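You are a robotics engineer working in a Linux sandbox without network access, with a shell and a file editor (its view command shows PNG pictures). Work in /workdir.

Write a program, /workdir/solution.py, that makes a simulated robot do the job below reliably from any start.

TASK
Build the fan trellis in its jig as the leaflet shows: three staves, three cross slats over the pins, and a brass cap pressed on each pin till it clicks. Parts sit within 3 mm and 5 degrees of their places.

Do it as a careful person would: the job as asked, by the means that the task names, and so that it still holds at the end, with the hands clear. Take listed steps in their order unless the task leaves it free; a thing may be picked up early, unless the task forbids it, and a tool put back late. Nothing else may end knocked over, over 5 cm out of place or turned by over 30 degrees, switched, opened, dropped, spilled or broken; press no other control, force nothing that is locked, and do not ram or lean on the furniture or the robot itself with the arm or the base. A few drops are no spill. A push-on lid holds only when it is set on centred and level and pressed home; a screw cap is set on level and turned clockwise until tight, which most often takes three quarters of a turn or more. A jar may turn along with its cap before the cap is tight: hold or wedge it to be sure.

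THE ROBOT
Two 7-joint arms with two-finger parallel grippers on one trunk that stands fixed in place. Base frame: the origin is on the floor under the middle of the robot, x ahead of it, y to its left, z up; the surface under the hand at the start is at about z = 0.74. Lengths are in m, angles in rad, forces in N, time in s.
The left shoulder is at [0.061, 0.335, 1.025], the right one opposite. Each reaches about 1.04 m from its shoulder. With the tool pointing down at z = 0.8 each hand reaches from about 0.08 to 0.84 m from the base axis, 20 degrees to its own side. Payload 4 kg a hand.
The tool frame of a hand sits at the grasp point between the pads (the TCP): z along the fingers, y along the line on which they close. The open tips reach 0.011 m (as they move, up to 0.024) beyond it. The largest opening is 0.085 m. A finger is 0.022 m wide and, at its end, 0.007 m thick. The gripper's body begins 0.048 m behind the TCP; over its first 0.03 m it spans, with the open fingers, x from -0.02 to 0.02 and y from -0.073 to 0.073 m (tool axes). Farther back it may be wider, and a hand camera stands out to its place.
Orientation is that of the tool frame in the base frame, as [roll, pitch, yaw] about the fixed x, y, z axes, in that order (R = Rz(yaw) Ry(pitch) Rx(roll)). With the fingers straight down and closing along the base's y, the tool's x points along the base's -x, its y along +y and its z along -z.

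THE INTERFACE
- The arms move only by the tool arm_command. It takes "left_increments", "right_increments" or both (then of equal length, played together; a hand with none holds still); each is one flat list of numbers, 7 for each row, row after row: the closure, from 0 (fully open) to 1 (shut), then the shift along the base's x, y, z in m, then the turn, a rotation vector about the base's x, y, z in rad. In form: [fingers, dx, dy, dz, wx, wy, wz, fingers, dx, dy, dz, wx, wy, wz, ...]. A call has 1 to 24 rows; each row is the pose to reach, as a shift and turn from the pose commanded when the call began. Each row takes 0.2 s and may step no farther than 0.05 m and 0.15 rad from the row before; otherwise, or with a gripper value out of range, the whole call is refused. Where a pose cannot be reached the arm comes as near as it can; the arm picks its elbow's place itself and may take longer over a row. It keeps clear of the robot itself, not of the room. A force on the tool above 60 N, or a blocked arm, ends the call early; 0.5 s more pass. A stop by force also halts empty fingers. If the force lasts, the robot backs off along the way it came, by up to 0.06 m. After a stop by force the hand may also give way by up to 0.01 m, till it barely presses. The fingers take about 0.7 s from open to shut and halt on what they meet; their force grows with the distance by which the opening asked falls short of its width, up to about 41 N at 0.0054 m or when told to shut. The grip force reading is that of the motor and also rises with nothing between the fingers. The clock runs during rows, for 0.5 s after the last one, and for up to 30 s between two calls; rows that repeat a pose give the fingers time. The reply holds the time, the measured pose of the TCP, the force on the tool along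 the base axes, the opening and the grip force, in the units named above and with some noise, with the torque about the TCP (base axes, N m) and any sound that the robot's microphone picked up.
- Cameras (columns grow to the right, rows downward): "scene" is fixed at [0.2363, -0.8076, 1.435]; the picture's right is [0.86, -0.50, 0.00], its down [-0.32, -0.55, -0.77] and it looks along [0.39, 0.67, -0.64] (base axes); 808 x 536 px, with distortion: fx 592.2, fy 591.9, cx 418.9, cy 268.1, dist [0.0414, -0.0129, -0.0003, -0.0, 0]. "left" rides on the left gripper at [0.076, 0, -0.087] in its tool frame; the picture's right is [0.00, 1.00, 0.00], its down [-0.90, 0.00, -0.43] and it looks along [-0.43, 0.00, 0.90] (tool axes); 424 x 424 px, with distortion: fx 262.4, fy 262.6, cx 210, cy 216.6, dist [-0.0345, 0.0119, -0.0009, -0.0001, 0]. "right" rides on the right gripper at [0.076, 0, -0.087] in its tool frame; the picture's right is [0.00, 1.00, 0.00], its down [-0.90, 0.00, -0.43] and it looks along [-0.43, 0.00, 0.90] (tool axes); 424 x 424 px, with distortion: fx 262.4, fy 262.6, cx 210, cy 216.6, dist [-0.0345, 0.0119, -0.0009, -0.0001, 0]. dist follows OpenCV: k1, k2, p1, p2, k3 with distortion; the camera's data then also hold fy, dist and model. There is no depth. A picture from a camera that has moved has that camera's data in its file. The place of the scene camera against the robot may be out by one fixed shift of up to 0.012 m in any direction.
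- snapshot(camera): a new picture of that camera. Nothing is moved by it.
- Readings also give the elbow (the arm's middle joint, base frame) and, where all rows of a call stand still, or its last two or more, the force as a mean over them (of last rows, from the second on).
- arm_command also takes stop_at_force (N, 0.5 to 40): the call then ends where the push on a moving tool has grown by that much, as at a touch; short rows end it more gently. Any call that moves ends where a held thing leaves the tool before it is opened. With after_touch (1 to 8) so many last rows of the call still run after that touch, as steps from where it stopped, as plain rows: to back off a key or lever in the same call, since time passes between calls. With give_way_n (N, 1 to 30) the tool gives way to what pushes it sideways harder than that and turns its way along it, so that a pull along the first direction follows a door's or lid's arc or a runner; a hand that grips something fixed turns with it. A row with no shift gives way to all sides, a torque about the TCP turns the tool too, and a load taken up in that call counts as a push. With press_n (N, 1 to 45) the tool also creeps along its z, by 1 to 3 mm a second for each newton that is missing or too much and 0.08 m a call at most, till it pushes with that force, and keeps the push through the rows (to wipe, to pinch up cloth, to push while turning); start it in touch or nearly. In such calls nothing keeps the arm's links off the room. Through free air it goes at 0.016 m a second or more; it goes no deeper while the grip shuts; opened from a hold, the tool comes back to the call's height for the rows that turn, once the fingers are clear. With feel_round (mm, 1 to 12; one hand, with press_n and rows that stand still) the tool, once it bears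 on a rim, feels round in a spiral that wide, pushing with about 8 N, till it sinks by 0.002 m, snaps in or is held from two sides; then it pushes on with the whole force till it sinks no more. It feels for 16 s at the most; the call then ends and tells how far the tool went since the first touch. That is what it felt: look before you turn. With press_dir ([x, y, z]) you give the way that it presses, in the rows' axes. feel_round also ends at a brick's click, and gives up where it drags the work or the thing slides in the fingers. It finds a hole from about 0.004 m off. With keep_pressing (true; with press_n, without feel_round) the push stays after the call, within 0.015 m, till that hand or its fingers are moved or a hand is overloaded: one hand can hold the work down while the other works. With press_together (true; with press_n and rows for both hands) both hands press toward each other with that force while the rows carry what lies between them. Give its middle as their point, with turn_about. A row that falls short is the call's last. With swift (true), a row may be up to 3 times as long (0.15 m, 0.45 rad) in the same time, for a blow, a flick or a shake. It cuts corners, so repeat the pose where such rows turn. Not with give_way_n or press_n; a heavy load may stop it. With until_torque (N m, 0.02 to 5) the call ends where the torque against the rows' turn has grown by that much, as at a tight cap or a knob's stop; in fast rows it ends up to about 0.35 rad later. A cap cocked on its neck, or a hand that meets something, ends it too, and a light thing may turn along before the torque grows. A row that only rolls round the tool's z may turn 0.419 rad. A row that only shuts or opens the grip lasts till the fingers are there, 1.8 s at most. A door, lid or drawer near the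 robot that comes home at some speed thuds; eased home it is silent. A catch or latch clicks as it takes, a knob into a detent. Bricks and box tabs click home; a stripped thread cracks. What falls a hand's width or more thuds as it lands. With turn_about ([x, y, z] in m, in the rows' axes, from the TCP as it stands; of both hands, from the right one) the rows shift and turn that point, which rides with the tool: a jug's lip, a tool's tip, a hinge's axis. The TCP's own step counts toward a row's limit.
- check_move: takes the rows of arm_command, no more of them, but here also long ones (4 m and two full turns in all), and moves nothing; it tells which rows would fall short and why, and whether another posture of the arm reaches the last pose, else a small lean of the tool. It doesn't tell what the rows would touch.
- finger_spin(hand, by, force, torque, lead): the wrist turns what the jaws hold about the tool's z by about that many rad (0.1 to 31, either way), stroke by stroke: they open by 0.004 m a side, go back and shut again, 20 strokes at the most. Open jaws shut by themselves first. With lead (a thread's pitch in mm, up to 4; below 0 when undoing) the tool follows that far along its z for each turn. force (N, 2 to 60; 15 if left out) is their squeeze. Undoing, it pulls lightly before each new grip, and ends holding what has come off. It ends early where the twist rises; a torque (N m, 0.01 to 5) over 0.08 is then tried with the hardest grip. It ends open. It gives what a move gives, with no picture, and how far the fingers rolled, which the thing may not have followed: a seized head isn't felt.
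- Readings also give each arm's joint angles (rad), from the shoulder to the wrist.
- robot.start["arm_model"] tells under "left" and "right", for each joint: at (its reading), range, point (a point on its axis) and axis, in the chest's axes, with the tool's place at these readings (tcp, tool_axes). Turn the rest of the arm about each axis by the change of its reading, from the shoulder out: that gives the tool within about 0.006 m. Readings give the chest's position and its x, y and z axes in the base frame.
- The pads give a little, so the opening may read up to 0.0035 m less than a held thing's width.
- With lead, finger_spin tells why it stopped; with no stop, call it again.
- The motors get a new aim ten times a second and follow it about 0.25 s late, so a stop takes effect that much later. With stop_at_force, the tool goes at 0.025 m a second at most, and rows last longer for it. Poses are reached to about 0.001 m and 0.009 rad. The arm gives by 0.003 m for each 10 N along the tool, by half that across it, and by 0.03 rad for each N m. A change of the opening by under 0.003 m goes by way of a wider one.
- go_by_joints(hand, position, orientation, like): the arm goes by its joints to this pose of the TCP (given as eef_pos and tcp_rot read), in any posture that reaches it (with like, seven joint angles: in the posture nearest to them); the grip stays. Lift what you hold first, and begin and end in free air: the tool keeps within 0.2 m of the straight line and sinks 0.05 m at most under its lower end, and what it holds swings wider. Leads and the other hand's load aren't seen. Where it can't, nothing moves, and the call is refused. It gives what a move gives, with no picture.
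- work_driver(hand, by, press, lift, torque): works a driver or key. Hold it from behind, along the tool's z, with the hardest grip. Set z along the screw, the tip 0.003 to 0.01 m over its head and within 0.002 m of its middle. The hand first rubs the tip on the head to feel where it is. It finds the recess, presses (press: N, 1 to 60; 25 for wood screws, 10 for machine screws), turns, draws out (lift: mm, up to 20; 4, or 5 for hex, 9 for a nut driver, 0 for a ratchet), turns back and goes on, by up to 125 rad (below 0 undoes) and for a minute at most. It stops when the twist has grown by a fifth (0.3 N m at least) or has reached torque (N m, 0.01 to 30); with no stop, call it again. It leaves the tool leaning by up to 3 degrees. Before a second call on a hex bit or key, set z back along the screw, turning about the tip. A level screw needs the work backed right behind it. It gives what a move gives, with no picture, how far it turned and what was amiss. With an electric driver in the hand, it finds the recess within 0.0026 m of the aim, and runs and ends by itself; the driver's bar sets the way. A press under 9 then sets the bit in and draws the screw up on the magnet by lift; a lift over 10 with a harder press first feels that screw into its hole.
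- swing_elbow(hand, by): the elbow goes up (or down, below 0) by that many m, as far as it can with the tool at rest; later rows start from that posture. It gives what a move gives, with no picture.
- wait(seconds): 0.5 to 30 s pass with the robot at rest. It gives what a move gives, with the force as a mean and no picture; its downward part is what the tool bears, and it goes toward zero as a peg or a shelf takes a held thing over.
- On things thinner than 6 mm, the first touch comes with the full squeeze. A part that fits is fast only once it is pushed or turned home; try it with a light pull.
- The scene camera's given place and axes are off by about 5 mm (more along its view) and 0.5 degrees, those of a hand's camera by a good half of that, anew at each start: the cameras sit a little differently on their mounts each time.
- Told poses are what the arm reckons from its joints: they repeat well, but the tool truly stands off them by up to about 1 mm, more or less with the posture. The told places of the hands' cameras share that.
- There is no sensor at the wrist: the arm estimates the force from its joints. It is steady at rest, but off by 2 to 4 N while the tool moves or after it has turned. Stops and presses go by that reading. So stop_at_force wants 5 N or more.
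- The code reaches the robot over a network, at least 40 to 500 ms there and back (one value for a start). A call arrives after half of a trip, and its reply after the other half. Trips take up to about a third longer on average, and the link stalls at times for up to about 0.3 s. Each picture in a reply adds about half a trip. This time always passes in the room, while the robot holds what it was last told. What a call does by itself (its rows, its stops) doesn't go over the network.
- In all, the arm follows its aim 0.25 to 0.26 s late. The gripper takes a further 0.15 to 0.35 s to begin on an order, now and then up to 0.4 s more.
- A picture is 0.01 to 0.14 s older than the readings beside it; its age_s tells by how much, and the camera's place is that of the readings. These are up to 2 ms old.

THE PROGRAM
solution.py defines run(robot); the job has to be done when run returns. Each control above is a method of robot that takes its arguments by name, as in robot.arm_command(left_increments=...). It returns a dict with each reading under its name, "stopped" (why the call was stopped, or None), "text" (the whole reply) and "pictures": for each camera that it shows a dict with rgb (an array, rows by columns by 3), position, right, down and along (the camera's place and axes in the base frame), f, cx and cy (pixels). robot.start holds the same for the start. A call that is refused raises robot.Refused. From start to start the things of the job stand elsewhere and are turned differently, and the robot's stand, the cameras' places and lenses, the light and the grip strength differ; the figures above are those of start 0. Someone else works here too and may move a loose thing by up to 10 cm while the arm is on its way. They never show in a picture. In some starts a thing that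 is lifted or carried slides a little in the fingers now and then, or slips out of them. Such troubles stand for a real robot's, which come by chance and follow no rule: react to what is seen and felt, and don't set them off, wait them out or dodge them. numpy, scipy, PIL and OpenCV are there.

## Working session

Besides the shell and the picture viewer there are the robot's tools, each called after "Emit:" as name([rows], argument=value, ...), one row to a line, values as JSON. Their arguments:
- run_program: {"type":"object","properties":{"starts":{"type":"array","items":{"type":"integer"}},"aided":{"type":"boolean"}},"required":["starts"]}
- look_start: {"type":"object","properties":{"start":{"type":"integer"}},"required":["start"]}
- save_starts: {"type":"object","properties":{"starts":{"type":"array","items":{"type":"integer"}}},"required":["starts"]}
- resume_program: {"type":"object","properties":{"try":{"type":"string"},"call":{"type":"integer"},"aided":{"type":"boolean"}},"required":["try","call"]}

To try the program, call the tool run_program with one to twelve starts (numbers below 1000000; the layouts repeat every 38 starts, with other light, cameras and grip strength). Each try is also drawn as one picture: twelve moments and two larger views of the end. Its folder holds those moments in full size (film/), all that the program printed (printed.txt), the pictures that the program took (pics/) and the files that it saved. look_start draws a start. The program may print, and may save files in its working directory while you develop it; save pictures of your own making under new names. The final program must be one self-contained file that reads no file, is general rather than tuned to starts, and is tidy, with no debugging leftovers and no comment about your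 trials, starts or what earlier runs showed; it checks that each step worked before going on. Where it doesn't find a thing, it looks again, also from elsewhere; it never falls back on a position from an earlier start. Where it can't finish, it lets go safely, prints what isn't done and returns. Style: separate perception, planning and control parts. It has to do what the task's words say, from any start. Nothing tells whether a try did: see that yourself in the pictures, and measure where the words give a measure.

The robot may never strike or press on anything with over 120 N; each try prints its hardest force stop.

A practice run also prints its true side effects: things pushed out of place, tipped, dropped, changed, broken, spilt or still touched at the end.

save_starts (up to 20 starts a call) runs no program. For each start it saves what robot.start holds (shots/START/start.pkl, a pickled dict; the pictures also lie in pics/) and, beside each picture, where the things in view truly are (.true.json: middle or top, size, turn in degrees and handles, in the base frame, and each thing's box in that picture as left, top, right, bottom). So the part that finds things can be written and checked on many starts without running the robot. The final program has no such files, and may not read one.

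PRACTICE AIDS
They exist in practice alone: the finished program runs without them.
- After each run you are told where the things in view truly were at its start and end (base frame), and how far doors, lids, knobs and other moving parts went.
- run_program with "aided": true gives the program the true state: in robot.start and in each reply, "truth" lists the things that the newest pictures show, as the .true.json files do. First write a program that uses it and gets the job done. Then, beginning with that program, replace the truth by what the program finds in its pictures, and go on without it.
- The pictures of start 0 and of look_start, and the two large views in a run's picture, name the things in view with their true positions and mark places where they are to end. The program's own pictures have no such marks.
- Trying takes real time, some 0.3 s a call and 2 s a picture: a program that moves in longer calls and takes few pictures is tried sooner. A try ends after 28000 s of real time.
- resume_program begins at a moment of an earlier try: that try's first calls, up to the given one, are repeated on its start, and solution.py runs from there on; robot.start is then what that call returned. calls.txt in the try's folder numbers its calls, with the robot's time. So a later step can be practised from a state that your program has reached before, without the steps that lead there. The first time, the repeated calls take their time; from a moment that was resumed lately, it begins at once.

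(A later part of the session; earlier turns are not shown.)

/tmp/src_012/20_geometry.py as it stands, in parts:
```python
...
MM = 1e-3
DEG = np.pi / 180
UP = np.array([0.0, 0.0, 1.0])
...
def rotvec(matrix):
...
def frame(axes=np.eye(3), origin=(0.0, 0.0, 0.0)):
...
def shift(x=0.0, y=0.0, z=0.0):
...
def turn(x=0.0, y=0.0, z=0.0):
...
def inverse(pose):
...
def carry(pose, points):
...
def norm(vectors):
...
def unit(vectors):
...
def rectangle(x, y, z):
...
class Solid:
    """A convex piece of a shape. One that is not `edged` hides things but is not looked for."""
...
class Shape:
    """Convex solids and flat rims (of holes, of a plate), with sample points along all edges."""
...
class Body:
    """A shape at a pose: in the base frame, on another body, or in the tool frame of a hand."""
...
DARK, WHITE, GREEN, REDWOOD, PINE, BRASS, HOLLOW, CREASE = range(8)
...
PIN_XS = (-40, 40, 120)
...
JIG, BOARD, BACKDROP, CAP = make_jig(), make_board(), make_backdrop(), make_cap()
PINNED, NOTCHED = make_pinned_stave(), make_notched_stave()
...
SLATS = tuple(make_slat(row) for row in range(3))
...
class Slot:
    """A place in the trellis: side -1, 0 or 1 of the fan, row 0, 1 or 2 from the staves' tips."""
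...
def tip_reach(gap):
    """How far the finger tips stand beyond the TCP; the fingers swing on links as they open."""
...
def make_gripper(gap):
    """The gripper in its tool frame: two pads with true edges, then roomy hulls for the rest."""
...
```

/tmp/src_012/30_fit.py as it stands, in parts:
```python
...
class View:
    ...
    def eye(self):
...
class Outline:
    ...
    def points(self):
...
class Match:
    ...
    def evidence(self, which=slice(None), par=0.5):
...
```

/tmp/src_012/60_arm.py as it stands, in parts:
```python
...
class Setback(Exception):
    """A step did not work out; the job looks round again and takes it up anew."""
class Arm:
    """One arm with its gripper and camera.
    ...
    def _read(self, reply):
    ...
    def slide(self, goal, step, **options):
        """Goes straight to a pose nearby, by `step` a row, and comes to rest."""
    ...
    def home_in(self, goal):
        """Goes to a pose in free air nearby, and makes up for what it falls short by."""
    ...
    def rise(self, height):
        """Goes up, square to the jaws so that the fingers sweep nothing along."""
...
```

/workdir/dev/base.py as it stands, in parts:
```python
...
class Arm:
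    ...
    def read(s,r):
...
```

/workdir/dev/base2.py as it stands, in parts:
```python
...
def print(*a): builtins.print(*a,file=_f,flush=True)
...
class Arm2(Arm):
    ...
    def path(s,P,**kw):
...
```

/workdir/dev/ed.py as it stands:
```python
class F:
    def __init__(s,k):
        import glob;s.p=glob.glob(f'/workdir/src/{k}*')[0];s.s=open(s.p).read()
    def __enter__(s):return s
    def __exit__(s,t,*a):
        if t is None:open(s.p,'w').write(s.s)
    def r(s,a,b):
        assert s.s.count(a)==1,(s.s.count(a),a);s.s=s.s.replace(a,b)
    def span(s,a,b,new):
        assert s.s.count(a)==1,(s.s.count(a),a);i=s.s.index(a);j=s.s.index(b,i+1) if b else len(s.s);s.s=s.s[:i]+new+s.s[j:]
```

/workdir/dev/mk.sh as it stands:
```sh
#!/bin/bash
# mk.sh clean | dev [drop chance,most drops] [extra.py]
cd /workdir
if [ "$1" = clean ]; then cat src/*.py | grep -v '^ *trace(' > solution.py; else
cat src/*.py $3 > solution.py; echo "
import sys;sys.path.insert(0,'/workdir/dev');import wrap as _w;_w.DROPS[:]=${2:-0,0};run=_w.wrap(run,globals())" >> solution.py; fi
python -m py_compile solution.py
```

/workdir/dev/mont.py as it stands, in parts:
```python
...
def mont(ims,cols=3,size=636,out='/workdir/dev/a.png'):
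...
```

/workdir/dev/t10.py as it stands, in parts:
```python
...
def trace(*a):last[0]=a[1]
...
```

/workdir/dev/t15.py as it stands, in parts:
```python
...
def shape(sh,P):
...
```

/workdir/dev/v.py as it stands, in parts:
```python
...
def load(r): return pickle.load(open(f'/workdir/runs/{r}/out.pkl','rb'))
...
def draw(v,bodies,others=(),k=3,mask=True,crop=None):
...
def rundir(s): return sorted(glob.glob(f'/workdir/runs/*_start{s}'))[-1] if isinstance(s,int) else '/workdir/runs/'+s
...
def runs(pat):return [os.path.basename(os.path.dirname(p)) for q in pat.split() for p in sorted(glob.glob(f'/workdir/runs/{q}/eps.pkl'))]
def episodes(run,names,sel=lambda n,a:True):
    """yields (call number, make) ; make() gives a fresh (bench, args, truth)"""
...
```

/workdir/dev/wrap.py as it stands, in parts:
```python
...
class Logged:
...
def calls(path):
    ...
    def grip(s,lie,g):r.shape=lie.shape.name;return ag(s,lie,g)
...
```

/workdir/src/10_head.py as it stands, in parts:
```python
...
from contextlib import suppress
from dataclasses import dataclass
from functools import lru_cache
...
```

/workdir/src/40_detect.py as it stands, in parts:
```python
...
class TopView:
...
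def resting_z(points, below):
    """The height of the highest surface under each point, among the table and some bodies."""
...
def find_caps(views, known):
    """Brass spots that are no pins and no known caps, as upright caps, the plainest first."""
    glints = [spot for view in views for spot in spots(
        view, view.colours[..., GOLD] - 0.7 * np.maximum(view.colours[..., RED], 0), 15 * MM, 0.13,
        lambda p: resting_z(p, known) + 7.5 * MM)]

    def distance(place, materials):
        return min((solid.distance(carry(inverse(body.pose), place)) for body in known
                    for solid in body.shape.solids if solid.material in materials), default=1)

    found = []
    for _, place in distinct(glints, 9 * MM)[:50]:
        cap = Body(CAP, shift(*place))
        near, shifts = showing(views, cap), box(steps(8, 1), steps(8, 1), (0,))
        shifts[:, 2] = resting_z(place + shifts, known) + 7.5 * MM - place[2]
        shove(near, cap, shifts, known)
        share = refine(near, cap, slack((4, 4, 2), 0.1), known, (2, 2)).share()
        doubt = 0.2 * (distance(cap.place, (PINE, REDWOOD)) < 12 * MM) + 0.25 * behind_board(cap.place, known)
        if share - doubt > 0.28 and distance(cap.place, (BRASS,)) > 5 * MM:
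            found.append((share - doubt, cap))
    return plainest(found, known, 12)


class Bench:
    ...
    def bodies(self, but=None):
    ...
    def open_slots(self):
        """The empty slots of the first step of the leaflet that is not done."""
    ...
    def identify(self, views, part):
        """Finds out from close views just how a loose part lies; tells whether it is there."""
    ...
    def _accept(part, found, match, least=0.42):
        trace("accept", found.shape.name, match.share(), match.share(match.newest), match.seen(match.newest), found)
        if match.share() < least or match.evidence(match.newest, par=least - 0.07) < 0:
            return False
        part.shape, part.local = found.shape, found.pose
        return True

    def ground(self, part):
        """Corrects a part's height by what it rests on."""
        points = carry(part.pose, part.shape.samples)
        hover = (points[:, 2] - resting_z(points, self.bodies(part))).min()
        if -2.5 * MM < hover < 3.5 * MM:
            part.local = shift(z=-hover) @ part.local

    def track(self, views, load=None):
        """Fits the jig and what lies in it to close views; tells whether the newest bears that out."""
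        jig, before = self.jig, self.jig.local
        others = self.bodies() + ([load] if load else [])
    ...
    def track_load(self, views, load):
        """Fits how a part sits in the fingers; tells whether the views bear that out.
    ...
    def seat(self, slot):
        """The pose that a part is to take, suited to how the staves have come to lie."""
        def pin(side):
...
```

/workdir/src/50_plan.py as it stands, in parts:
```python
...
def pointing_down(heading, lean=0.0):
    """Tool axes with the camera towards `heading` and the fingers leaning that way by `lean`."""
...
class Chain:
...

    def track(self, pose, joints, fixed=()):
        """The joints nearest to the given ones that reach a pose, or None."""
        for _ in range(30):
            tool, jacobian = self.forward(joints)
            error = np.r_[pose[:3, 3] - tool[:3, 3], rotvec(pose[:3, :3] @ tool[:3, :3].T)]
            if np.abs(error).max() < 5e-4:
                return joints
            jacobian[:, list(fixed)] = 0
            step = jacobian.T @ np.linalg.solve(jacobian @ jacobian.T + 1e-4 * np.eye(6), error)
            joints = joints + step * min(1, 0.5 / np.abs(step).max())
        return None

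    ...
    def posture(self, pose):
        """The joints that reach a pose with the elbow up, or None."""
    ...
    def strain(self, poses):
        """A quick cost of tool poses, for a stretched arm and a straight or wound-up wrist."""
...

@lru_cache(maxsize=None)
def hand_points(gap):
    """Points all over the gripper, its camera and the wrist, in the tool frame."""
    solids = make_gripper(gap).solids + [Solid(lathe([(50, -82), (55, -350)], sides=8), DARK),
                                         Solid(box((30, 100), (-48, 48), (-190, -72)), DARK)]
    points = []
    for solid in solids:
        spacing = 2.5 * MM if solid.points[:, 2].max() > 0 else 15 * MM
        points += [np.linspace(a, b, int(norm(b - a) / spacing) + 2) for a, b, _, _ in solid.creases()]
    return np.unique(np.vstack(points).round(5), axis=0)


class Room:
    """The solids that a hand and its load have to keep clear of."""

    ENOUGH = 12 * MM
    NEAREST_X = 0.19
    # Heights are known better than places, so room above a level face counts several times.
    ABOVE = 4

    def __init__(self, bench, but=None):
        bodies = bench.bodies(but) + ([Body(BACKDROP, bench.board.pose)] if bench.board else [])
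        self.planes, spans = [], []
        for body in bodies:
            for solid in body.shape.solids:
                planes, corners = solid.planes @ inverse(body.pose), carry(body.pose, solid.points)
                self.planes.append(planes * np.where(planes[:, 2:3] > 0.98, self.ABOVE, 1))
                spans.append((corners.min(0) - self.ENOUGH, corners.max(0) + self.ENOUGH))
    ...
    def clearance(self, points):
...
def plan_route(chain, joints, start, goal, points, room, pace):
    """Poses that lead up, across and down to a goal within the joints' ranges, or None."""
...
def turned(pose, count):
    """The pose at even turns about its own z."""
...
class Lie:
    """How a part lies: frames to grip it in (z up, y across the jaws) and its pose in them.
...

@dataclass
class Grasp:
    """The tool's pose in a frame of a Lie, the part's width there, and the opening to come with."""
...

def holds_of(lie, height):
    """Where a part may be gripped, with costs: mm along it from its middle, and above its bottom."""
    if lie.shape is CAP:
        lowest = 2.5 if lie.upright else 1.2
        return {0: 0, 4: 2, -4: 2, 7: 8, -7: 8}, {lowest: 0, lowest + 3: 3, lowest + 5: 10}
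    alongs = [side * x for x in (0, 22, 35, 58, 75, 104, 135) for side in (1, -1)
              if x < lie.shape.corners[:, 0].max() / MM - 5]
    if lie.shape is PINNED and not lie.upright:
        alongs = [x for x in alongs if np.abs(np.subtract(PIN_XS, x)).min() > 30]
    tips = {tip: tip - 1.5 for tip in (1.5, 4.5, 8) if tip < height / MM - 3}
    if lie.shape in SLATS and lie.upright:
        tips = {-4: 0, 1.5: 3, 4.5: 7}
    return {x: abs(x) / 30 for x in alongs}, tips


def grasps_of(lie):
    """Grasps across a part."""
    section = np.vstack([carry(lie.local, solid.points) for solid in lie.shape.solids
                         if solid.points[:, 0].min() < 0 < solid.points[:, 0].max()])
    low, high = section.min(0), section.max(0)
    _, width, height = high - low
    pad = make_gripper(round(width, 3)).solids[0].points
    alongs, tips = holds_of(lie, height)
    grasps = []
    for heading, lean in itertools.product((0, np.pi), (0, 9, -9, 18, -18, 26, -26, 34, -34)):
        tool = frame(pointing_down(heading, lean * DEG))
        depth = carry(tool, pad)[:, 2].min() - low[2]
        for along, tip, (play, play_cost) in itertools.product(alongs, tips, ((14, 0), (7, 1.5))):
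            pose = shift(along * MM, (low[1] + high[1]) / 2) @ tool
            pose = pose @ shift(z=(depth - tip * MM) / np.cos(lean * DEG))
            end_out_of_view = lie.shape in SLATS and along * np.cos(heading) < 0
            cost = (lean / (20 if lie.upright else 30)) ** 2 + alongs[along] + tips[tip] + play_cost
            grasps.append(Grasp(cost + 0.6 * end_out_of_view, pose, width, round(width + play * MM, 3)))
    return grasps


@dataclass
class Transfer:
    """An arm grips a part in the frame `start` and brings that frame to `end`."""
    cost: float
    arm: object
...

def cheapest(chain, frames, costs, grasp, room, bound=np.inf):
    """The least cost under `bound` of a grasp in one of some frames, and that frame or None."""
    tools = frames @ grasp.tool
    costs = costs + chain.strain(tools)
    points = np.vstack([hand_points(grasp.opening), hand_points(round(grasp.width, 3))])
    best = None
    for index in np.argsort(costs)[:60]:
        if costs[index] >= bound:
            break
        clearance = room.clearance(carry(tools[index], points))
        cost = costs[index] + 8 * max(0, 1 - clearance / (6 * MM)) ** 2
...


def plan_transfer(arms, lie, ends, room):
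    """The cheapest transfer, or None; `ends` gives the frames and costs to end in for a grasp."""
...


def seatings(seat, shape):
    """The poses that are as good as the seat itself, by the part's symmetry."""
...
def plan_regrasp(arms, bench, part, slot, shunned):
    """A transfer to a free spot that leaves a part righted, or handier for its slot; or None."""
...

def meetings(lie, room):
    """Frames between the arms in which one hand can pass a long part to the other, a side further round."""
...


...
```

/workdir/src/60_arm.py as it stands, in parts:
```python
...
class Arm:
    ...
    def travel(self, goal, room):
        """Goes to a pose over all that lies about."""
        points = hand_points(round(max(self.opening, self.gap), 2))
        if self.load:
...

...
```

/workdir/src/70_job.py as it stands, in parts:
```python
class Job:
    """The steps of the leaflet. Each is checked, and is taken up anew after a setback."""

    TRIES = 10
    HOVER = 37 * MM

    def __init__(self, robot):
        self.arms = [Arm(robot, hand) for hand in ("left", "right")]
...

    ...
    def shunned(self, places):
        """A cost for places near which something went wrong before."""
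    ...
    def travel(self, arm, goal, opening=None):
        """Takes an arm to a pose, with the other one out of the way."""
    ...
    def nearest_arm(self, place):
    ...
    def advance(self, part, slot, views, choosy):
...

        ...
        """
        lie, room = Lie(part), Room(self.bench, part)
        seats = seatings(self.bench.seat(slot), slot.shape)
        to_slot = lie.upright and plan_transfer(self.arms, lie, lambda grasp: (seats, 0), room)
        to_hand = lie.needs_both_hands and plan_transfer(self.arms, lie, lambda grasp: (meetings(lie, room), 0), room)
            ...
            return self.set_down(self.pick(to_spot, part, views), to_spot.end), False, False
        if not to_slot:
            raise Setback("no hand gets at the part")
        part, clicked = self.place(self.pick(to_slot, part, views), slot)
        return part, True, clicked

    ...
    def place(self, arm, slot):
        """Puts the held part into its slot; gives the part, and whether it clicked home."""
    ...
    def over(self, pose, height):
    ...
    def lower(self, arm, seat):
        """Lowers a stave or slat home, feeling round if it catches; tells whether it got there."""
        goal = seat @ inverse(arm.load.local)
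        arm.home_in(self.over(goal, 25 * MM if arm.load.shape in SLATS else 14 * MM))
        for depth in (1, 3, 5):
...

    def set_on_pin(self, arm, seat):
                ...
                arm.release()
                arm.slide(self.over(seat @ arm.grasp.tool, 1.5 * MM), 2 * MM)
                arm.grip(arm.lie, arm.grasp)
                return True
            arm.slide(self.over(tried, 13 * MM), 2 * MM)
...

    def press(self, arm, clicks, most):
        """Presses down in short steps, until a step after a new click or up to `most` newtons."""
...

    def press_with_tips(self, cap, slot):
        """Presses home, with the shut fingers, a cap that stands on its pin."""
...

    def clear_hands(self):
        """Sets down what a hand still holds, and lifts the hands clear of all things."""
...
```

```bash
cd /workdir; python - <<'EOF'
exec(open('/workdir/dev/v.py').read())
C=calls(rundir('013_start40')+'/calls.pkl')
class R: start=C[0][2]
arms=[Arm(R,h) for h in('left','right')]
n,make=next(episodes('013_start40','identify',lambda n,a:n==613));B,(v,p),T=make();B.identify(v,p);B.ground(p)
lie,room=Lie(p),Room(B,p);seats=seatings(B.seat(Slot(CAP,-1,2)),CAP)
t=plan_transfer(arms,lie,lambda g:(seats,0),room);a=t.arm;goal=shift(z=.037)@t.start@t.grasp.tool
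room=Room(B);a._read(C[616][2]);print(a.gap,[b.place for b in B.loose])
for g in (.05,.09):
    pts=hand_points(g);print(g,room.clearance(carry(goal,pts)),room.clearance(carry(shift(z=.04)@goal,pts)),plan_route(a.chain,a.joints,a.pose,goal,pts,room,.045) is not None)
EOF
```

```text
0.048 [array([ 0.81, -0.39,  0.75]), array([0.51, 0.12, 0.77]), array([0.61, 0.18, 0.8 ])]
0.05 0.007943927839533238 0.007942666352599659 True
0.09 -0.005902884621787008 -0.005904146108720476 False
```

```bash
cd /workdir; python - <<'EOF'
import sys;sys.path.insert(0,'dev')
from ed import F
with F('50') as f:
    f.span('def holds_of(','@dataclass\nclass Transfer','''def holds_of(lie, height):
    """Where a part may be gripped, with costs: mm along it from its middle, and above its bottom."""
    if lie.shape is CAP:
        tips = (2.5, 5.5, 7.5, 9.3) if lie.upright else (1.2, 3.2, 4.8, 7.5)
        return {x: (x / 3) ** 2 for x in (0, 3, -3, 5.5, -5.5, 7.5, -7.5)}, {tip: (tip - tips[0]) / 2 for tip in tips}
    alongs = [side * x for x in (0, 22, 35, 58, 75, 104, 135) for side in (1, -1)
              if x < lie.shape.corners[:, 0].max() / MM - 5]
    if lie.shape is PINNED and not lie.upright:
        alongs = [x for x in alongs if np.abs(np.subtract(PIN_XS, x)).min() > 30]
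    tips = {tip: tip - 1.5 for tip in (1.5, 4.5, 8) if tip < height / MM - 3}
    if lie.shape in SLATS and lie.upright:
        tips = {-4: 0, 1.5: 3, 4.5: 6}
    return {x: abs(x) / 30 for x in alongs}, tips


def flanks_of(points):
    """Points along the two lines or faces by which the jaws would hold a convex piece."""
    flanks = (points[np.abs(points[:, 1] - y) < 0.1 * MM] for y in (points[:, 1].min(), points[:, 1].max()))
    return [np.vstack([np.linspace(a, b, 40) for a, b in itertools.combinations_with_replacement(flank, 2)])
            for flank in flanks]


def grasps_of(lie):
    """Grasps across a part, in which both pads reach well over its flanks."""
    section = np.vstack([carry(lie.local, solid.points) for solid in lie.shape.solids
                         if solid.points[:, 0].min() < 0 < solid.points[:, 0].max()])
    low, high, flanks = section.min(0), section.max(0), flanks_of(section)
    _, width, height = high - low
    pad = make_gripper(round(width, 3)).solids[0].points
    jaws = Solid(np.vstack([pad * (1, 0, 1) + (0, side, 0) for side in (-1, 1)]), DARK)
    alongs, tips = holds_of(lie, height)
    grasps = []
    for heading, lean, along, tip in itertools.product((0, np.pi), LEANS, alongs, tips):
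        tool = frame(pointing_down(heading, lean * DEG), (along * MM, (low[1] + high[1]) / 2, 0))
        depth = carry(tool, pad)[:, 2].min() - low[2]
        tool = tool @ shift(z=(depth - tip * MM) / np.cos(lean * DEG))
        bite = -max(jaws.distance(carry(inverse(tool), flank)).min() for flank in flanks)
        end_out_of_view = lie.shape in SLATS and along * np.cos(heading) < 0
        cost = ((lean / (20 if lie.upright else 30)) ** 2 + alongs[along] + tips[tip]
                + max(0, 5.5 - bite / MM) + 0.6 * end_out_of_view)
        if bite > 2.2 * MM:
            grasps += [Grasp(cost + extra, tool, width, round(width + play * MM, 3)) for play, extra in PLAYS.items()]
    return grasps


''')
    f.r('''def holds_of(''','''LEANS = (0, 9, -9, 18, -18, 26, -26, 34, -34)
# By how many mm the jaws may open wider than a part, and what that costs.
PLAYS = {14: 0, 7: 1.5, 4: 5}


def holds_of(''')
with F('60') as f:
    f.r("hand_points(round(max(self.opening, self.gap), 2))","hand_points(round(self.gap if self.load else self.opening, 2))")
with F('40') as f:
    f.r("distance(cap.place, (BRASS,)) > 5 * MM","distance(cap.place - 6 * MM * UP, (BRASS,)) > 5 * MM")
EOF
python - <<'EOF'
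exec(open('/workdir/dev/v.py').read())
for sh,R in ((CAP,turn()),(CAP,turn(y=np.pi/2)),(CAP,turn(y=2.6)),(CAP,turn(y=np.pi)),(NOTCHED,turn()),(PINNED,turn()),(PINNED,turn(x=.6)),(NOTCHED,turn(x=2.3)),(NOTCHED,turn(x=1.57)),(SLATS[1],turn()),(SLATS[1],turn(x=.4)),(SLATS[1],turn(x=.9)),(SLATS[1],turn(x=1.57))):
    t0=time.time();G=sorted(grasps_of(Lie(Body(sh,R))),key=lambda g:g.cost)
    print(sh.name,rotvec(R[:3,:3]),len(G),'%.2fs'%(time.time()-t0),[(round(g.cost,1),round(np.degrees(np.arccos(-g.tool[2,2]))),tuple((g.tool[[0,2],3]/MM).round().tolist())) for g in (G[0],G[len(G)//10],G[-1])] if G else '')
EOF
```

```text
cap [0. 0. 0.] 984 0.06s [(0.0, 0, (0.0, 19.0)), (3.2, 9, (4.0, 23.0)), (19.5, 26, (-5.0, 26.0))]
cap [0.   1.57 0.  ] 954 0.05s [(0.0, 0, (0.0, 18.0)), (2.7, 9, (0.0, 21.0)), (16.7, 34, (-7.0, 22.0))]
cap [0.  2.6 0. ] 1290 0.05s [(0.0, 0, (0.0, 17.0)), (2.6, 9, (-3.0, 20.0)), (17.2, 34, (8.0, 24.0))]
cap [0.   3.14 0.  ] 1356 0.05s [(0.0, 0, (0.0, 18.0)), (2.6, 9, (-3.0, 20.0)), (16.6, 9, (11.0, 25.0))]
notched stave [0. 0. 0.] 2052 0.16s [(0.0, 0, (0.0, 20.0)), (3.6, 9, (-61.0, 20.0)), (20.4, 34, (153.0, 26.0))]
pinned stave [0. 0. 0.] 2040 0.07s [(0.0, 0, (0.0, 20.0)), (3.6, 9, (55.0, 20.0)), (21.8, 34, (-117.0, 26.0))]
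pinned stave [0.6 0.  0. ] 450 0.02s [(0.0, 0, (0.0, 17.0)), (2.9, 18, (-69.0, 17.0)), (16.0, 34, (-122.0, 19.0))]
notched stave [2.3 0.  0. ] 594 0.05s [(0.0, 0, (0.0, 13.0)), (1.6, 9, (2.0, 13.0)), (17.2, 34, (-22.0, 19.0))]
notched stave [1.57 0.   0.  ] 684 0.09s [(0.0, 0, (0.0, 19.0)), (1.9, 26, (-26.0, 19.0)), (15.9, 34, (-18.0, 25.0))]
medium slat [0. 0. 0.] 1434 0.05s [(0.0, 0, (0.0, 16.0)), (3.3, 18, (80.0, 17.0)), (19.3, 34, (59.0, 24.0))]
medium slat [0.4 0.  0. ] 828 0.04s [(0.0, 0, (0.0, 18.0)), (2.5, 18, (-41.0, 19.0)), (15.0, 26, (64.0, 22.0))]
medium slat [0.9 0.  0. ] 486 0.03s [(2.0, 0, (0.0, 16.0)), (3.8, 34, (-11.0, 16.0)), (12.1, 34, (64.0, 16.0))]
medium slat [1.57 0.   0.  ] 1458 0.21s [(0.0, 0, (0.0, 17.0)), (2.8, 34, (-11.0, 16.0)), (15.9, 34, (60.0, 23.0))]
```

```bash
cd /workdir; cat > dev/t28.py <<'EOF'
# random fallen caps on and round the built trellis: which have no plan?
exec(open('/workdir/dev/v.py').read())
from multiprocessing import Pool
def one(a):
    r,seed=a;C=calls(rundir(r)+'/calls.pkl')
    class R: start=C[0][2]
    arms=[Arm(R,h) for h in('left','right')];del C
    n,make=list(episodes(r,'identify',lambda n,a:a[1][1]=='cap'))[3];B,_,T=make();rng=np.random.default_rng(seed);out=[];slot=B.open_slots()[0]
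    while len(out)<40:
        B.loose=[];loc=np.r_[rng.uniform(-.19,.19),rng.uniform(-.135,.135),0];p=carry(B.jig.pose,loc);ly=rng.random()<.5
        p[2]=resting_z(p[None],[B.board,Body(Shape('x',JIG.solids[:1],[(rectangle(1,1,0),0)]),B.jig.pose)])[0]+(.0071 if ly else .0075)
        cap=Body(CAP,shift(*p)@turn(z=rng.uniform(0,7))@turn(y=np.pi/2*ly))
        if Room(B).clearance(carry(shift(z=.0005)@cap.pose,CAP.samples))<0:continue
        B.loose=[cap];lie,room=Lie(cap),Room(B,cap);seats=seatings(B.seat(slot),CAP);t0=time.time()
        t=lie.upright and plan_transfer(arms,lie,lambda g:(seats,0),room) or plan_regrasp(arms,B,cap,slot,lambda p:0)
        out.append((loc[0],loc[1],ly,t.cost if t else 99,bool(t and t.lie.upright and ly),time.time()-t0))
    return out
if __name__=='__main__':
    R=np.array(sum(Pool(2).map(one,[(f'013_start{s}',s) for s in (40,44,47,50)],1),[]))
    for ly in (0,1):
        Q=R[R[:,2]==ly];print('lying' if ly else 'upright',len(Q),'none',(Q[:,3]==99).sum(),'anyhow',Q[:,4].sum(),'costs',np.percentile(Q[:,3],(25,50,75,90)),'time',Q[:,5].mean(),Q[:,5].max())
    print(R[R[:,3]==99][:,:3]*(1e3,1e3,1))
EOF
time python dev/t28.py
```

```text
Still running in the background as job /tmp/bash_jobs.1000/8bcf477ca777 (pid 5680).
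```

```bash
cat /tmp/bash_jobs.1000/8bcf477ca777/std*|cut -c1-170
```

```text
real	10m20.211s
user	19m30.070s
sys	0m1.489s
upright 82 none 6 anyhow 0.0 costs [ 0.47  0.97  5.81 15.79] time 8.602488139780556 92.85511422157288
lying 78 none 2 anyhow 17.0 costs [ 1.97  3.13  7.34 13.73] time 6.064335856682215 47.48520088195801
[[-21.62  28.52   0.  ]
 [ 55.7   22.15   0.  ]
 [137.08  26.59   0.  ]
 [137.37 -15.05   0.  ]
 [132.68  72.68   0.  ]
 [ 95.37  61.23   1.  ]
 [ 94.3  -22.5    0.  ]
 [134.03  71.75   1.  ]]
```

```bash
cd /workdir; python - <<'EOF'
import sys;sys.path.insert(0,'dev')
from ed import F
with F('10') as f:
    f.r("from dataclasses import dataclass","from dataclasses import dataclass, replace")
with F('50') as f:
    f.span('def cheapest(','def plan_transfer(','''@lru_cache(maxsize=None)
def swept_points(opening, width):
    """Points of a hand that closes on a part: a few of its finger tips, and all."""
    tips = [make_gripper(gap).solids[side].points for gap in (opening, width) for side in (0, 1)]
    return np.vstack(tips), np.vstack([hand_points(opening), hand_points(width)])


def cheapest(chain, frames, costs, grasp, room, bound=np.inf):
    """The least cost under `bound` of a grasp in one of some frames, and that frame or None."""
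    tools = frames @ grasp.tool
    costs = costs + chain.strain(tools)
    best = None
    for index in np.argsort(costs)[:60]:
        if costs[index] >= bound:
            break
        for points in swept_points(grasp.opening, round(grasp.width, 3)):
            clearance = room.clearance(carry(tools[index], points))
            cost = costs[index] + 8 * max(0, 1 - clearance / (6 * MM)) ** 2
            if clearance < 0.3 * MM or cost >= bound:
                break
        else:
            if all(chain.posture(shift(z=lift) @ tools[index]) is not None for lift in (0, 0.07)):
                bound, best = cost, frames[index]
    return bound, best


''')
    f.r('''def meetings(''','''def plan_touch(arms, place, room):
    """The arm, and its pose, with the tips of its shut fingers on a place from above; or None."""
    options = []
    for arm, lean in itertools.product(arms, (0, 0.3, -0.3)):
        tips = Grasp(0, frame(pointing_down(0, lean), 6 * MM * abs(lean) * UP) @ shift(z=-tip_reach(0)), 0, 0)
        cost, end = cheapest(arm.chain, turned(shift(*place), 24), 30 * abs(lean), tips, room)
        options += [] if end is None else [(cost, arm, end @ tips.tool)]
    return min(options, key=lambda option: option[0])[1:] if options else None


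def plan_drag(part, towards, room):
    """A short, level way that takes a part farthest from the things round it."""
    points = carry(part.pose, part.shape.samples) * (1, 1, 0) + (part.place[2] + 1 * MM) * UP
    tall = np.vstack([points, points + 6 * MM * UP])
    ways = [length * MM * pose[:3, 0] for length in (8, 15, 25) for pose in turned(np.eye(4), 16)]

    def worth(way):
        narrowest = min(room.clearance(tall + share * way) for share in (0.25, 0.5, 0.75))
        return room.clearance(tall + way) + 5 * min(narrowest, 0) - 0.03 * norm(part.place + way - towards)

    return max(ways, key=worth)


def meetings(''')
with F('70') as f:
    f.span('    def press_with_tips(','    def clear_hands(','''    def reach_with_tips(self, place, part):
        """Brings the tips of shut fingers just over a place on a part; gives the arm."""
        plan = plan_touch(self.arms, place, Room(self.bench, part))
        if plan is None:
            raise Setback(f"no hand gets at the {part.shape.name}")
        arm, pose = plan
        self.travel(arm, shift(z=25 * MM) @ pose, opening=0)
        arm.home_in(shift(z=self.POISE) @ pose)
        return arm

    def press_with_tips(self, cap, slot):
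        """Presses home a cap that stands on its pin."""
        arm = self.reach_with_tips(carry(self.bench.seat(slot), 7.5 * MM * UP), cap)
        clicks = arm.clicks
        self.press(arm, clicks, 45)
        if arm.clicks == clicks:
            print(f"{slot}: pressed hard, but no click was heard")
        arm.rise(self.HOVER)

    def drag(self, part):
        """Draws a part that cannot be gripped into the open, with the finger tips lightly on it."""
        way = plan_drag(part, self.nearest_arm(part.place).chain.hub, Room(self.bench, part))
        top = np.r_[part.place[:2], resting_z(part.place[None], [part])]
        arm = self.reach_with_tips(top + 4 * MM * unit(way), part)
        arm.slide(shift(z=-self.POISE - 2 * MM) @ arm.aim, 2 * MM)
        arm.slide(shift(*way) @ arm.aim, 3 * MM)
        trace("DRAGGED", way / MM, arm.lag / MM)
        arm.rise(self.HOVER)
        part.local = shift(*0.7 * way) @ part.local

''')
    f.r("    HOVER = 37 * MM\n","    HOVER = 37 * MM\n    POISE = 5 * MM\n")
    f.r('''        if not to_slot:
            raise Setback("no hand gets at the part")
''','''        if not to_slot:
            self.drag(part)
            return part, False, False
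''')
    f.r('''        lie, room = Lie(part), Room(self.bench, part)
        seats = seatings(self.bench.seat(slot), slot.shape)
        to_slot''','''        if choosy and self.shunned(part.place) % 3 == 2:
            self.drag(part)
            return part, False, False
        lie, room = Lie(part), Room(self.bench, part)
        seats = seatings(self.bench.seat(slot), slot.shape)
        to_slot''')
    f.r('''                arm.slide(self.over(seat @ arm.grasp.tool, 1.5 * MM), 2 * MM)
                arm.grip(arm.lie, arm.grasp)
''','''                arm.slide(self.over(seat @ deep.tool, 1.5 * MM), 2 * MM)
                arm.grip(arm.lie, deep)
''')
    f.r('''        goal = seat @ inverse(arm.load.local)
        for x, y in ((0, 0), (1.5, 0)''','''        goal, tool = seat @ inverse(arm.load.local), arm.grasp.tool
        lowest = carry(tool, hand_points(round(arm.grasp.width, 3)))[:, 2].min()
        deep = replace(arm.grasp, tool=shift(z=-5 * MM - lowest) @ tool)
        for x, y in ((0, 0), (1.5, 0)''')
EOF
sed -i 's/while len(out)<40/while len(out)<16/' dev/t28.py; time python dev/t28.py; time python dev/t10.py "range(0,38,4)" | tail -12 | cut -c1-200
```

```text
upright 36 none 3 anyhow 0.0 costs [ 0.69  2.02  9.22 12.18] time 2.1074286765522428 17.089910984039307
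lying 28 none 0 anyhow 8.0 costs [ 1.91  2.74  6.15 11.46] time 3.2793018903051103 6.770447731018066
[[-21.62  28.52   0.  ]
 [ 55.7   22.15   0.  ]
 [137.37 -15.05   0.  ]]
0 L0 L0 L0 R9(4) R0 R0 R0 R9 R0 R9 R0 R9 3s
4 L0 L0 L0 R9 R0 R9(4) R9 L0 R18 R18>R0 R0 R26>R34>R0 9s
8 L0 L0 L0 R0 R9(4) R0 R0 R18 R0 R9 R0 R0 3s
12 L0 L0 L0 R18(4) R9(3) R9(3)>L9(5) R0 R18 R0 R9(7)>R9 R18 R18 7s
16 L0 L9 L0 R0 R0 R18(4) L0 L9 R18 L0 L26(4) R9 3s
20 L0 L0 L18 R9(5) R9 R18(3) R0 L0 L9 R9 R18 R26>R34>L9 5s
24 L9 L9>L0 L0 R18(4) R0 R0 R0 L0 R0 R9 R9 R9 5s
28 L0(4) L0 L0>R26 R18(4) R9(3) R18(8) L0 L0 L0 R9 R18 L18 5s
32 L9 L0 L0 R18(4) R0 R0 R0 R0 R0 R9 R0 R0 2s
36 L0 L9 L0 R9(4) R9 R9 R0 R0 R0 R0 R9 R18 2s
real	1m37.415s
user	2m47.273s
sys	0m1.137s

real	0m45.601s
user	0m45.382s
sys	0m0.179s
```

```bash
cd /workdir; dev/lg 013_start46 743 767 120| grep -v "slat?\|review\|in slot\|track"; for r in runs/013*; do grep -B1 "not where it was\|has been moved" $r/log.txt | grep -v "SAY\|^--" | sed "s/^/${r#runs/013_start} /" | cut -c1-110; done
```

```text
[745 1582s] accept cap 0.58 0.67 58.4 <cap e[-1.0 1.0 -3.5] t2/0>
[745 1582s] plan 6.87 left 5.81 18 0.028 [11.4 0.0 22.8]
[749 1603s] accept cap 0.54 0.54 73.2 <cap e[-0.9 2.3 -3.3] t2/0>
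[751 1608s] down [-0.0 -0.1 -1.4]
[752 1610s] grip 14.7 [0.1 -0.2 -1.2]
[757 1621s] load 0.82 158 [-5.4 0.1 -0.5 -0.0 -0.1 -0.0] <cap e[-2.4 -5.9 -2.4] t0/0>
[757 1621s] pin 0.73 0.12 [-0.0 0.2 0.2]
[763 1630s] entered [-0.5 -0.3 0.5]
[766 1635s] grip 0 [1.8 0.2 7.0]
[767 1637s] SAY right cap of the medium slat: the fingers did not close on the cap
39 [47 128s] accept notched stave 0.64 0.00374 626 <notched NONE [660.3 324.8 757.5]>
40 [516 1049s] accept cap 0.53 0 85.2 <cap NONE [417.8 -268.0 748.4]>
40 [1154 2577s] track 0.79 0.83 0.91 <jig e[0.1 0.1 0.0] t0/0>
44 [383 809s] accept cap 0.26 0.18 48.4 <cap NONE [648.7 56.0 789.0]>
46 [346 714s] accept cap 0.27 0.0934 82.9 <cap NONE [572.1 -101.4 798.8]>
47 [471 954s] accept cap 0.0789 0.0789 94.4 <cap NONE [484.4 -209.8 748.2]>
47 [579 1152s] accept cap 0.22 0.13 62.5 <cap NONE [564.2 0.2 790.2]>
47 [687 1360s] accept cap 0.55 0.12 6.64 <cap e[1.1 0.1 -1.9] t0/0>
48 [537 967s] accept cap 0.52 0 82 <cap NONE [762.1 -284.3 757.8]>
48 [572 1024s] accept cap 0.29 0.19 40.9 <cap NONE [595.1 -18.8 785.7]>
50 [293 548s] accept cap 0.26 0.29 36.7 <cap NONE [578.7 168.9 783.3]>
50 [486 914s] accept cap 0.0377 0.0588 74.2 <cap NONE [476.8 -128.3 737.2]>
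54 [200 368s] accept cap 0 0 84.9 <cap NONE [472.1 -27.0 747.7]>
57 [365 719s] accept cap 0.58 0 84.9 <cap NONE [607.3 -259.5 759.7]>
```

```bash
cd /workdir; cat > dev/t29.py <<'EOF'
exec(open('/workdir/dev/v.py').read())
out=[]
for r in runs(sys.argv[1]):
    C=calls(rundir(r)+'/calls.pkl');T=[];last=None
    for n,(name,kw,x) in enumerate(C):
        if not isinstance(x,dict):continue
        if name=='arm_command':
            k=[k for k in kw if 'incre' in k][0];h=k.split('_')[0]
            if len(kw[k])==7 and kw[k][0]==1:
                P=frame(Rotation.from_euler('xyz',last[h+'_tcp_rot']).as_matrix(),last[h+'_eef_pos']);tip=carry(P,(0,0,.024))
                c=[t for t in T if 'cap' in t['name'] and norm(tip-t['centre'])<.015]
                if c:
                    d=tip-c[0]['centre'];z=(d@P[:3,2])/P[2,2]/MM;out.append((z,c[0]['tilt'],np.degrees(np.arccos(-P[2,2])),x[h+'_finger_gap']/MM,(x[h+'_eef_pos'][2]-P[2,3])/MM,abs(d@P[:3,0])/MM))
        if name!='snapshot':last=x
        T=x.get('truth') or T
O=np.array(out);U=O[O[:,1]<10];U=U[np.argsort(U[:,0])]
print('upright',len(U));print(' '.join('%.1f/%d/%d'%(u[0],u[2],u[3]) for u in U if u[0]>-2.5))
L=O[O[:,1]>=10];print(' '.join('%.1f/t%d/%d/%.0f'%tuple(u[:4]) for u in L[np.argsort(L[:,0])] if u[0]>-4 or abs(u[3]-14.3)>1))
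print(np.sort(U[U[:,3]>5][:,5])[-12:])
EOF
python dev/t29.py "010* 013*"
```

```text
upright 360
-2.5/20/14 -2.4/18/14 -2.4/8/14 -2.4/17/14 -2.4/9/14 -2.3/0/14 -2.1/8/14 -2.0/18/14 -1.8/33/14 -1.4/26/14 -1.3/34/14 -1.1/33/14 -1.0/8/14 -0.9/26/14 -0.8/34/14 -0.8/33/14 -0.8/25/15 -0.7/33/14 -0.5/34/14 -0.4/33/14 -0.1/25/15 3.8/33/0 4.0/33/0 4.2/33/0 4.4/33/0 4.7/33/0 4.8/34/0 4.9/33/0 4.9/34/0 4.9/33/0 5.0/33/0 5.2/34/0 5.3/33/0 5.4/33/0 5.5/33/0 5.7/33/0 5.8/33/0 5.9/33/0 6.0/34/0 6.6/34/0 6.6/34/0 6.6/33/0 6.8/33/0 7.2/33/0 7.2/34/0 7.7/33/0 8.1/33/0 8.8/33/0 9.9/33/0
-3.5/t90/17/14 -3.2/t180/18/14 -3.0/t180/18/14 -3.0/t10/46/14 -2.9/t90/34/14 -2.8/t90/34/14 -2.8/t90/33/14 -2.8/t90/33/14 -2.7/t90/34/14 -2.6/t10/46/14 -2.5/t88/33/14 -2.4/t90/34/15 -2.4/t90/34/14 -2.3/t90/34/14 -2.3/t90/33/14 -2.2/t90/34/14 -2.1/t90/26/15 -1.9/t90/26/18 -1.9/t90/34/14 -1.8/t88/34/14 -1.8/t88/33/15 -1.7/t90/34/14 -1.6/t90/34/14 -1.6/t90/33/14 -1.6/t87/34/15 -1.6/t10/45/15 -1.5/t88/33/14 -1.5/t90/33/14 -1.5/t87/33/15 -1.4/t90/34/14 -1.2/t10/46/15 -1.2/t87/33/15 -1.2/t90/34/14 -1.1/t90/33/15 -1.1/t90/34/15 -1.0/t88/33/15 -1.0/t87/33/15 -0.9/t90/33/14 -0.9/t10/45/14 -0.5/t90/25/15 -0.2/t91/26/15 -0.1/t90/33/15 -0.0/t90/33/14 -0.0/t90/18/0 4.3/t90/34/14
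[1.85 2.04 2.21 2.26 2.85 2.94 3.5  3.84 3.92 4.49 4.87 5.09]
```

```bash
cd /workdir; grep -h " load " runs/013*/log.txt | grep "<cap" | python -c "
import sys,re,numpy as np
for l in sys.stdin:
    m=re.findall(r'\[([-\d. ]+)\]',l)
    if len(m)<2: continue
    a,e=[np.array(x.split(),float) for x in m[-2:]]
    if np.abs(e[:2]).max()>1.8 or np.abs(a[:3]).max()>2.5: print(l.strip())
"; python - <<'EOF'
exec(open('/workdir/dev/v.py').read())
n,make=next(episodes('013_start46','track_load',lambda n,a:n==757));B,(V,L),T=make()
ims=[draw(v,[L],[],k=4,mask=False,crop=(carry(v.told,(0,0,.015)),110)) for v in V[-1:]];B.track_load(V,L)
ims+=[draw(v,[L],[],k=4,mask=False,crop=(carry(v.told,(0,0,.015)),110)) for v in V]
n,make=next(episodes('013_start46','confirm',lambda n,a:n==749));B,a,T=make();v=a[0][-1];ims+=[draw(v,[a[1]],[],k=4,mask=False,crop=(a[1].place,110))]
mont(ims,4,440)
EOF
```

```text
[757 1621s] load 0.82 158 [-5.4 0.1 -0.5 -0.0 -0.1 -0.0] <cap e[-2.4 -5.9 -2.4] t0/0>
[448 871s] load 0.86 113 [-1.6 -0.1 -0.1 0.0 -0.0 -0.0] <cap e[0.1 -2.2 -0.5] t0/0>
```

View /workdir/dev/a.png

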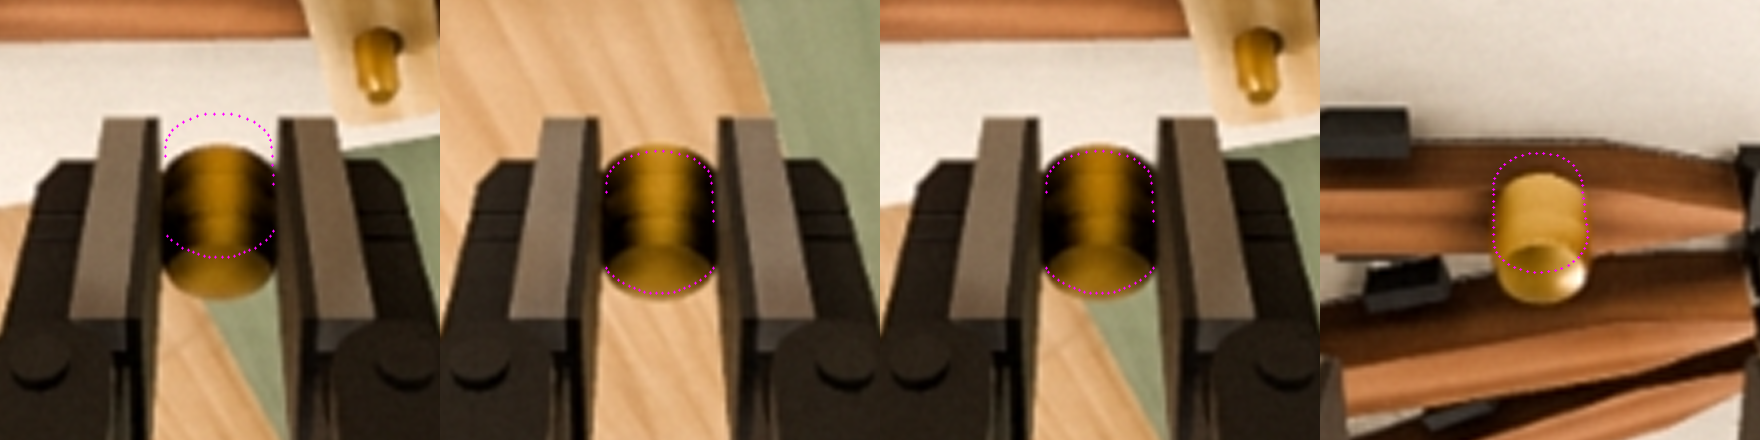

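```bash
cd /workdir; python - <<'EOF'
import sys;sys.path.insert(0,'dev')
from ed import F
with F('40') as f:
    f.span('    def ground(','    def track(','''    def ground(self, part):
        """Corrects a part's height by what it rests on; a cap is never sunk into what is under its middle."""
        points, below = carry(part.pose, part.shape.samples), self.bodies(part)
        hover = (points[:, 2] - resting_z(points, below)).min()
        if not -2.5 * MM < hover < 3.5 * MM:
            sunk = points[:, 2].min() - resting_z(part.place[None], below)[0]
            hover = sunk if part.shape is CAP and -6 * MM < sunk < 0 else 0
        part.local = shift(z=-hover) @ part.local

''')
    f.r("match.evidence(match.newest, par=least - 0.07) < 0:","match.evidence(match.newest, par=least - 0.07) < -3:")
EOF
cat > dev/x_drag.py <<'EOF'

_advance=Job.advance;_n=[0]
def _adv(self,part,slot,views,choosy):
    on=JIG.solids[0].distance(carry(inverse(self.bench.jig.pose), part.place) * (1, 1, 0)) < 10 * MM
    if choosy and on and _n[0]<2:
        _n[0]+=1;trace('FORCED DRAG',part.place/MM);self.drag(part);trace('expected',part.place/MM);return part,False,False
    return _advance(self,part,slot,views,choosy)
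Job.advance=_adv
EOF
dev/mk.sh dev 0.35,5 dev/x_drag.py
```

```text
(no output)
```

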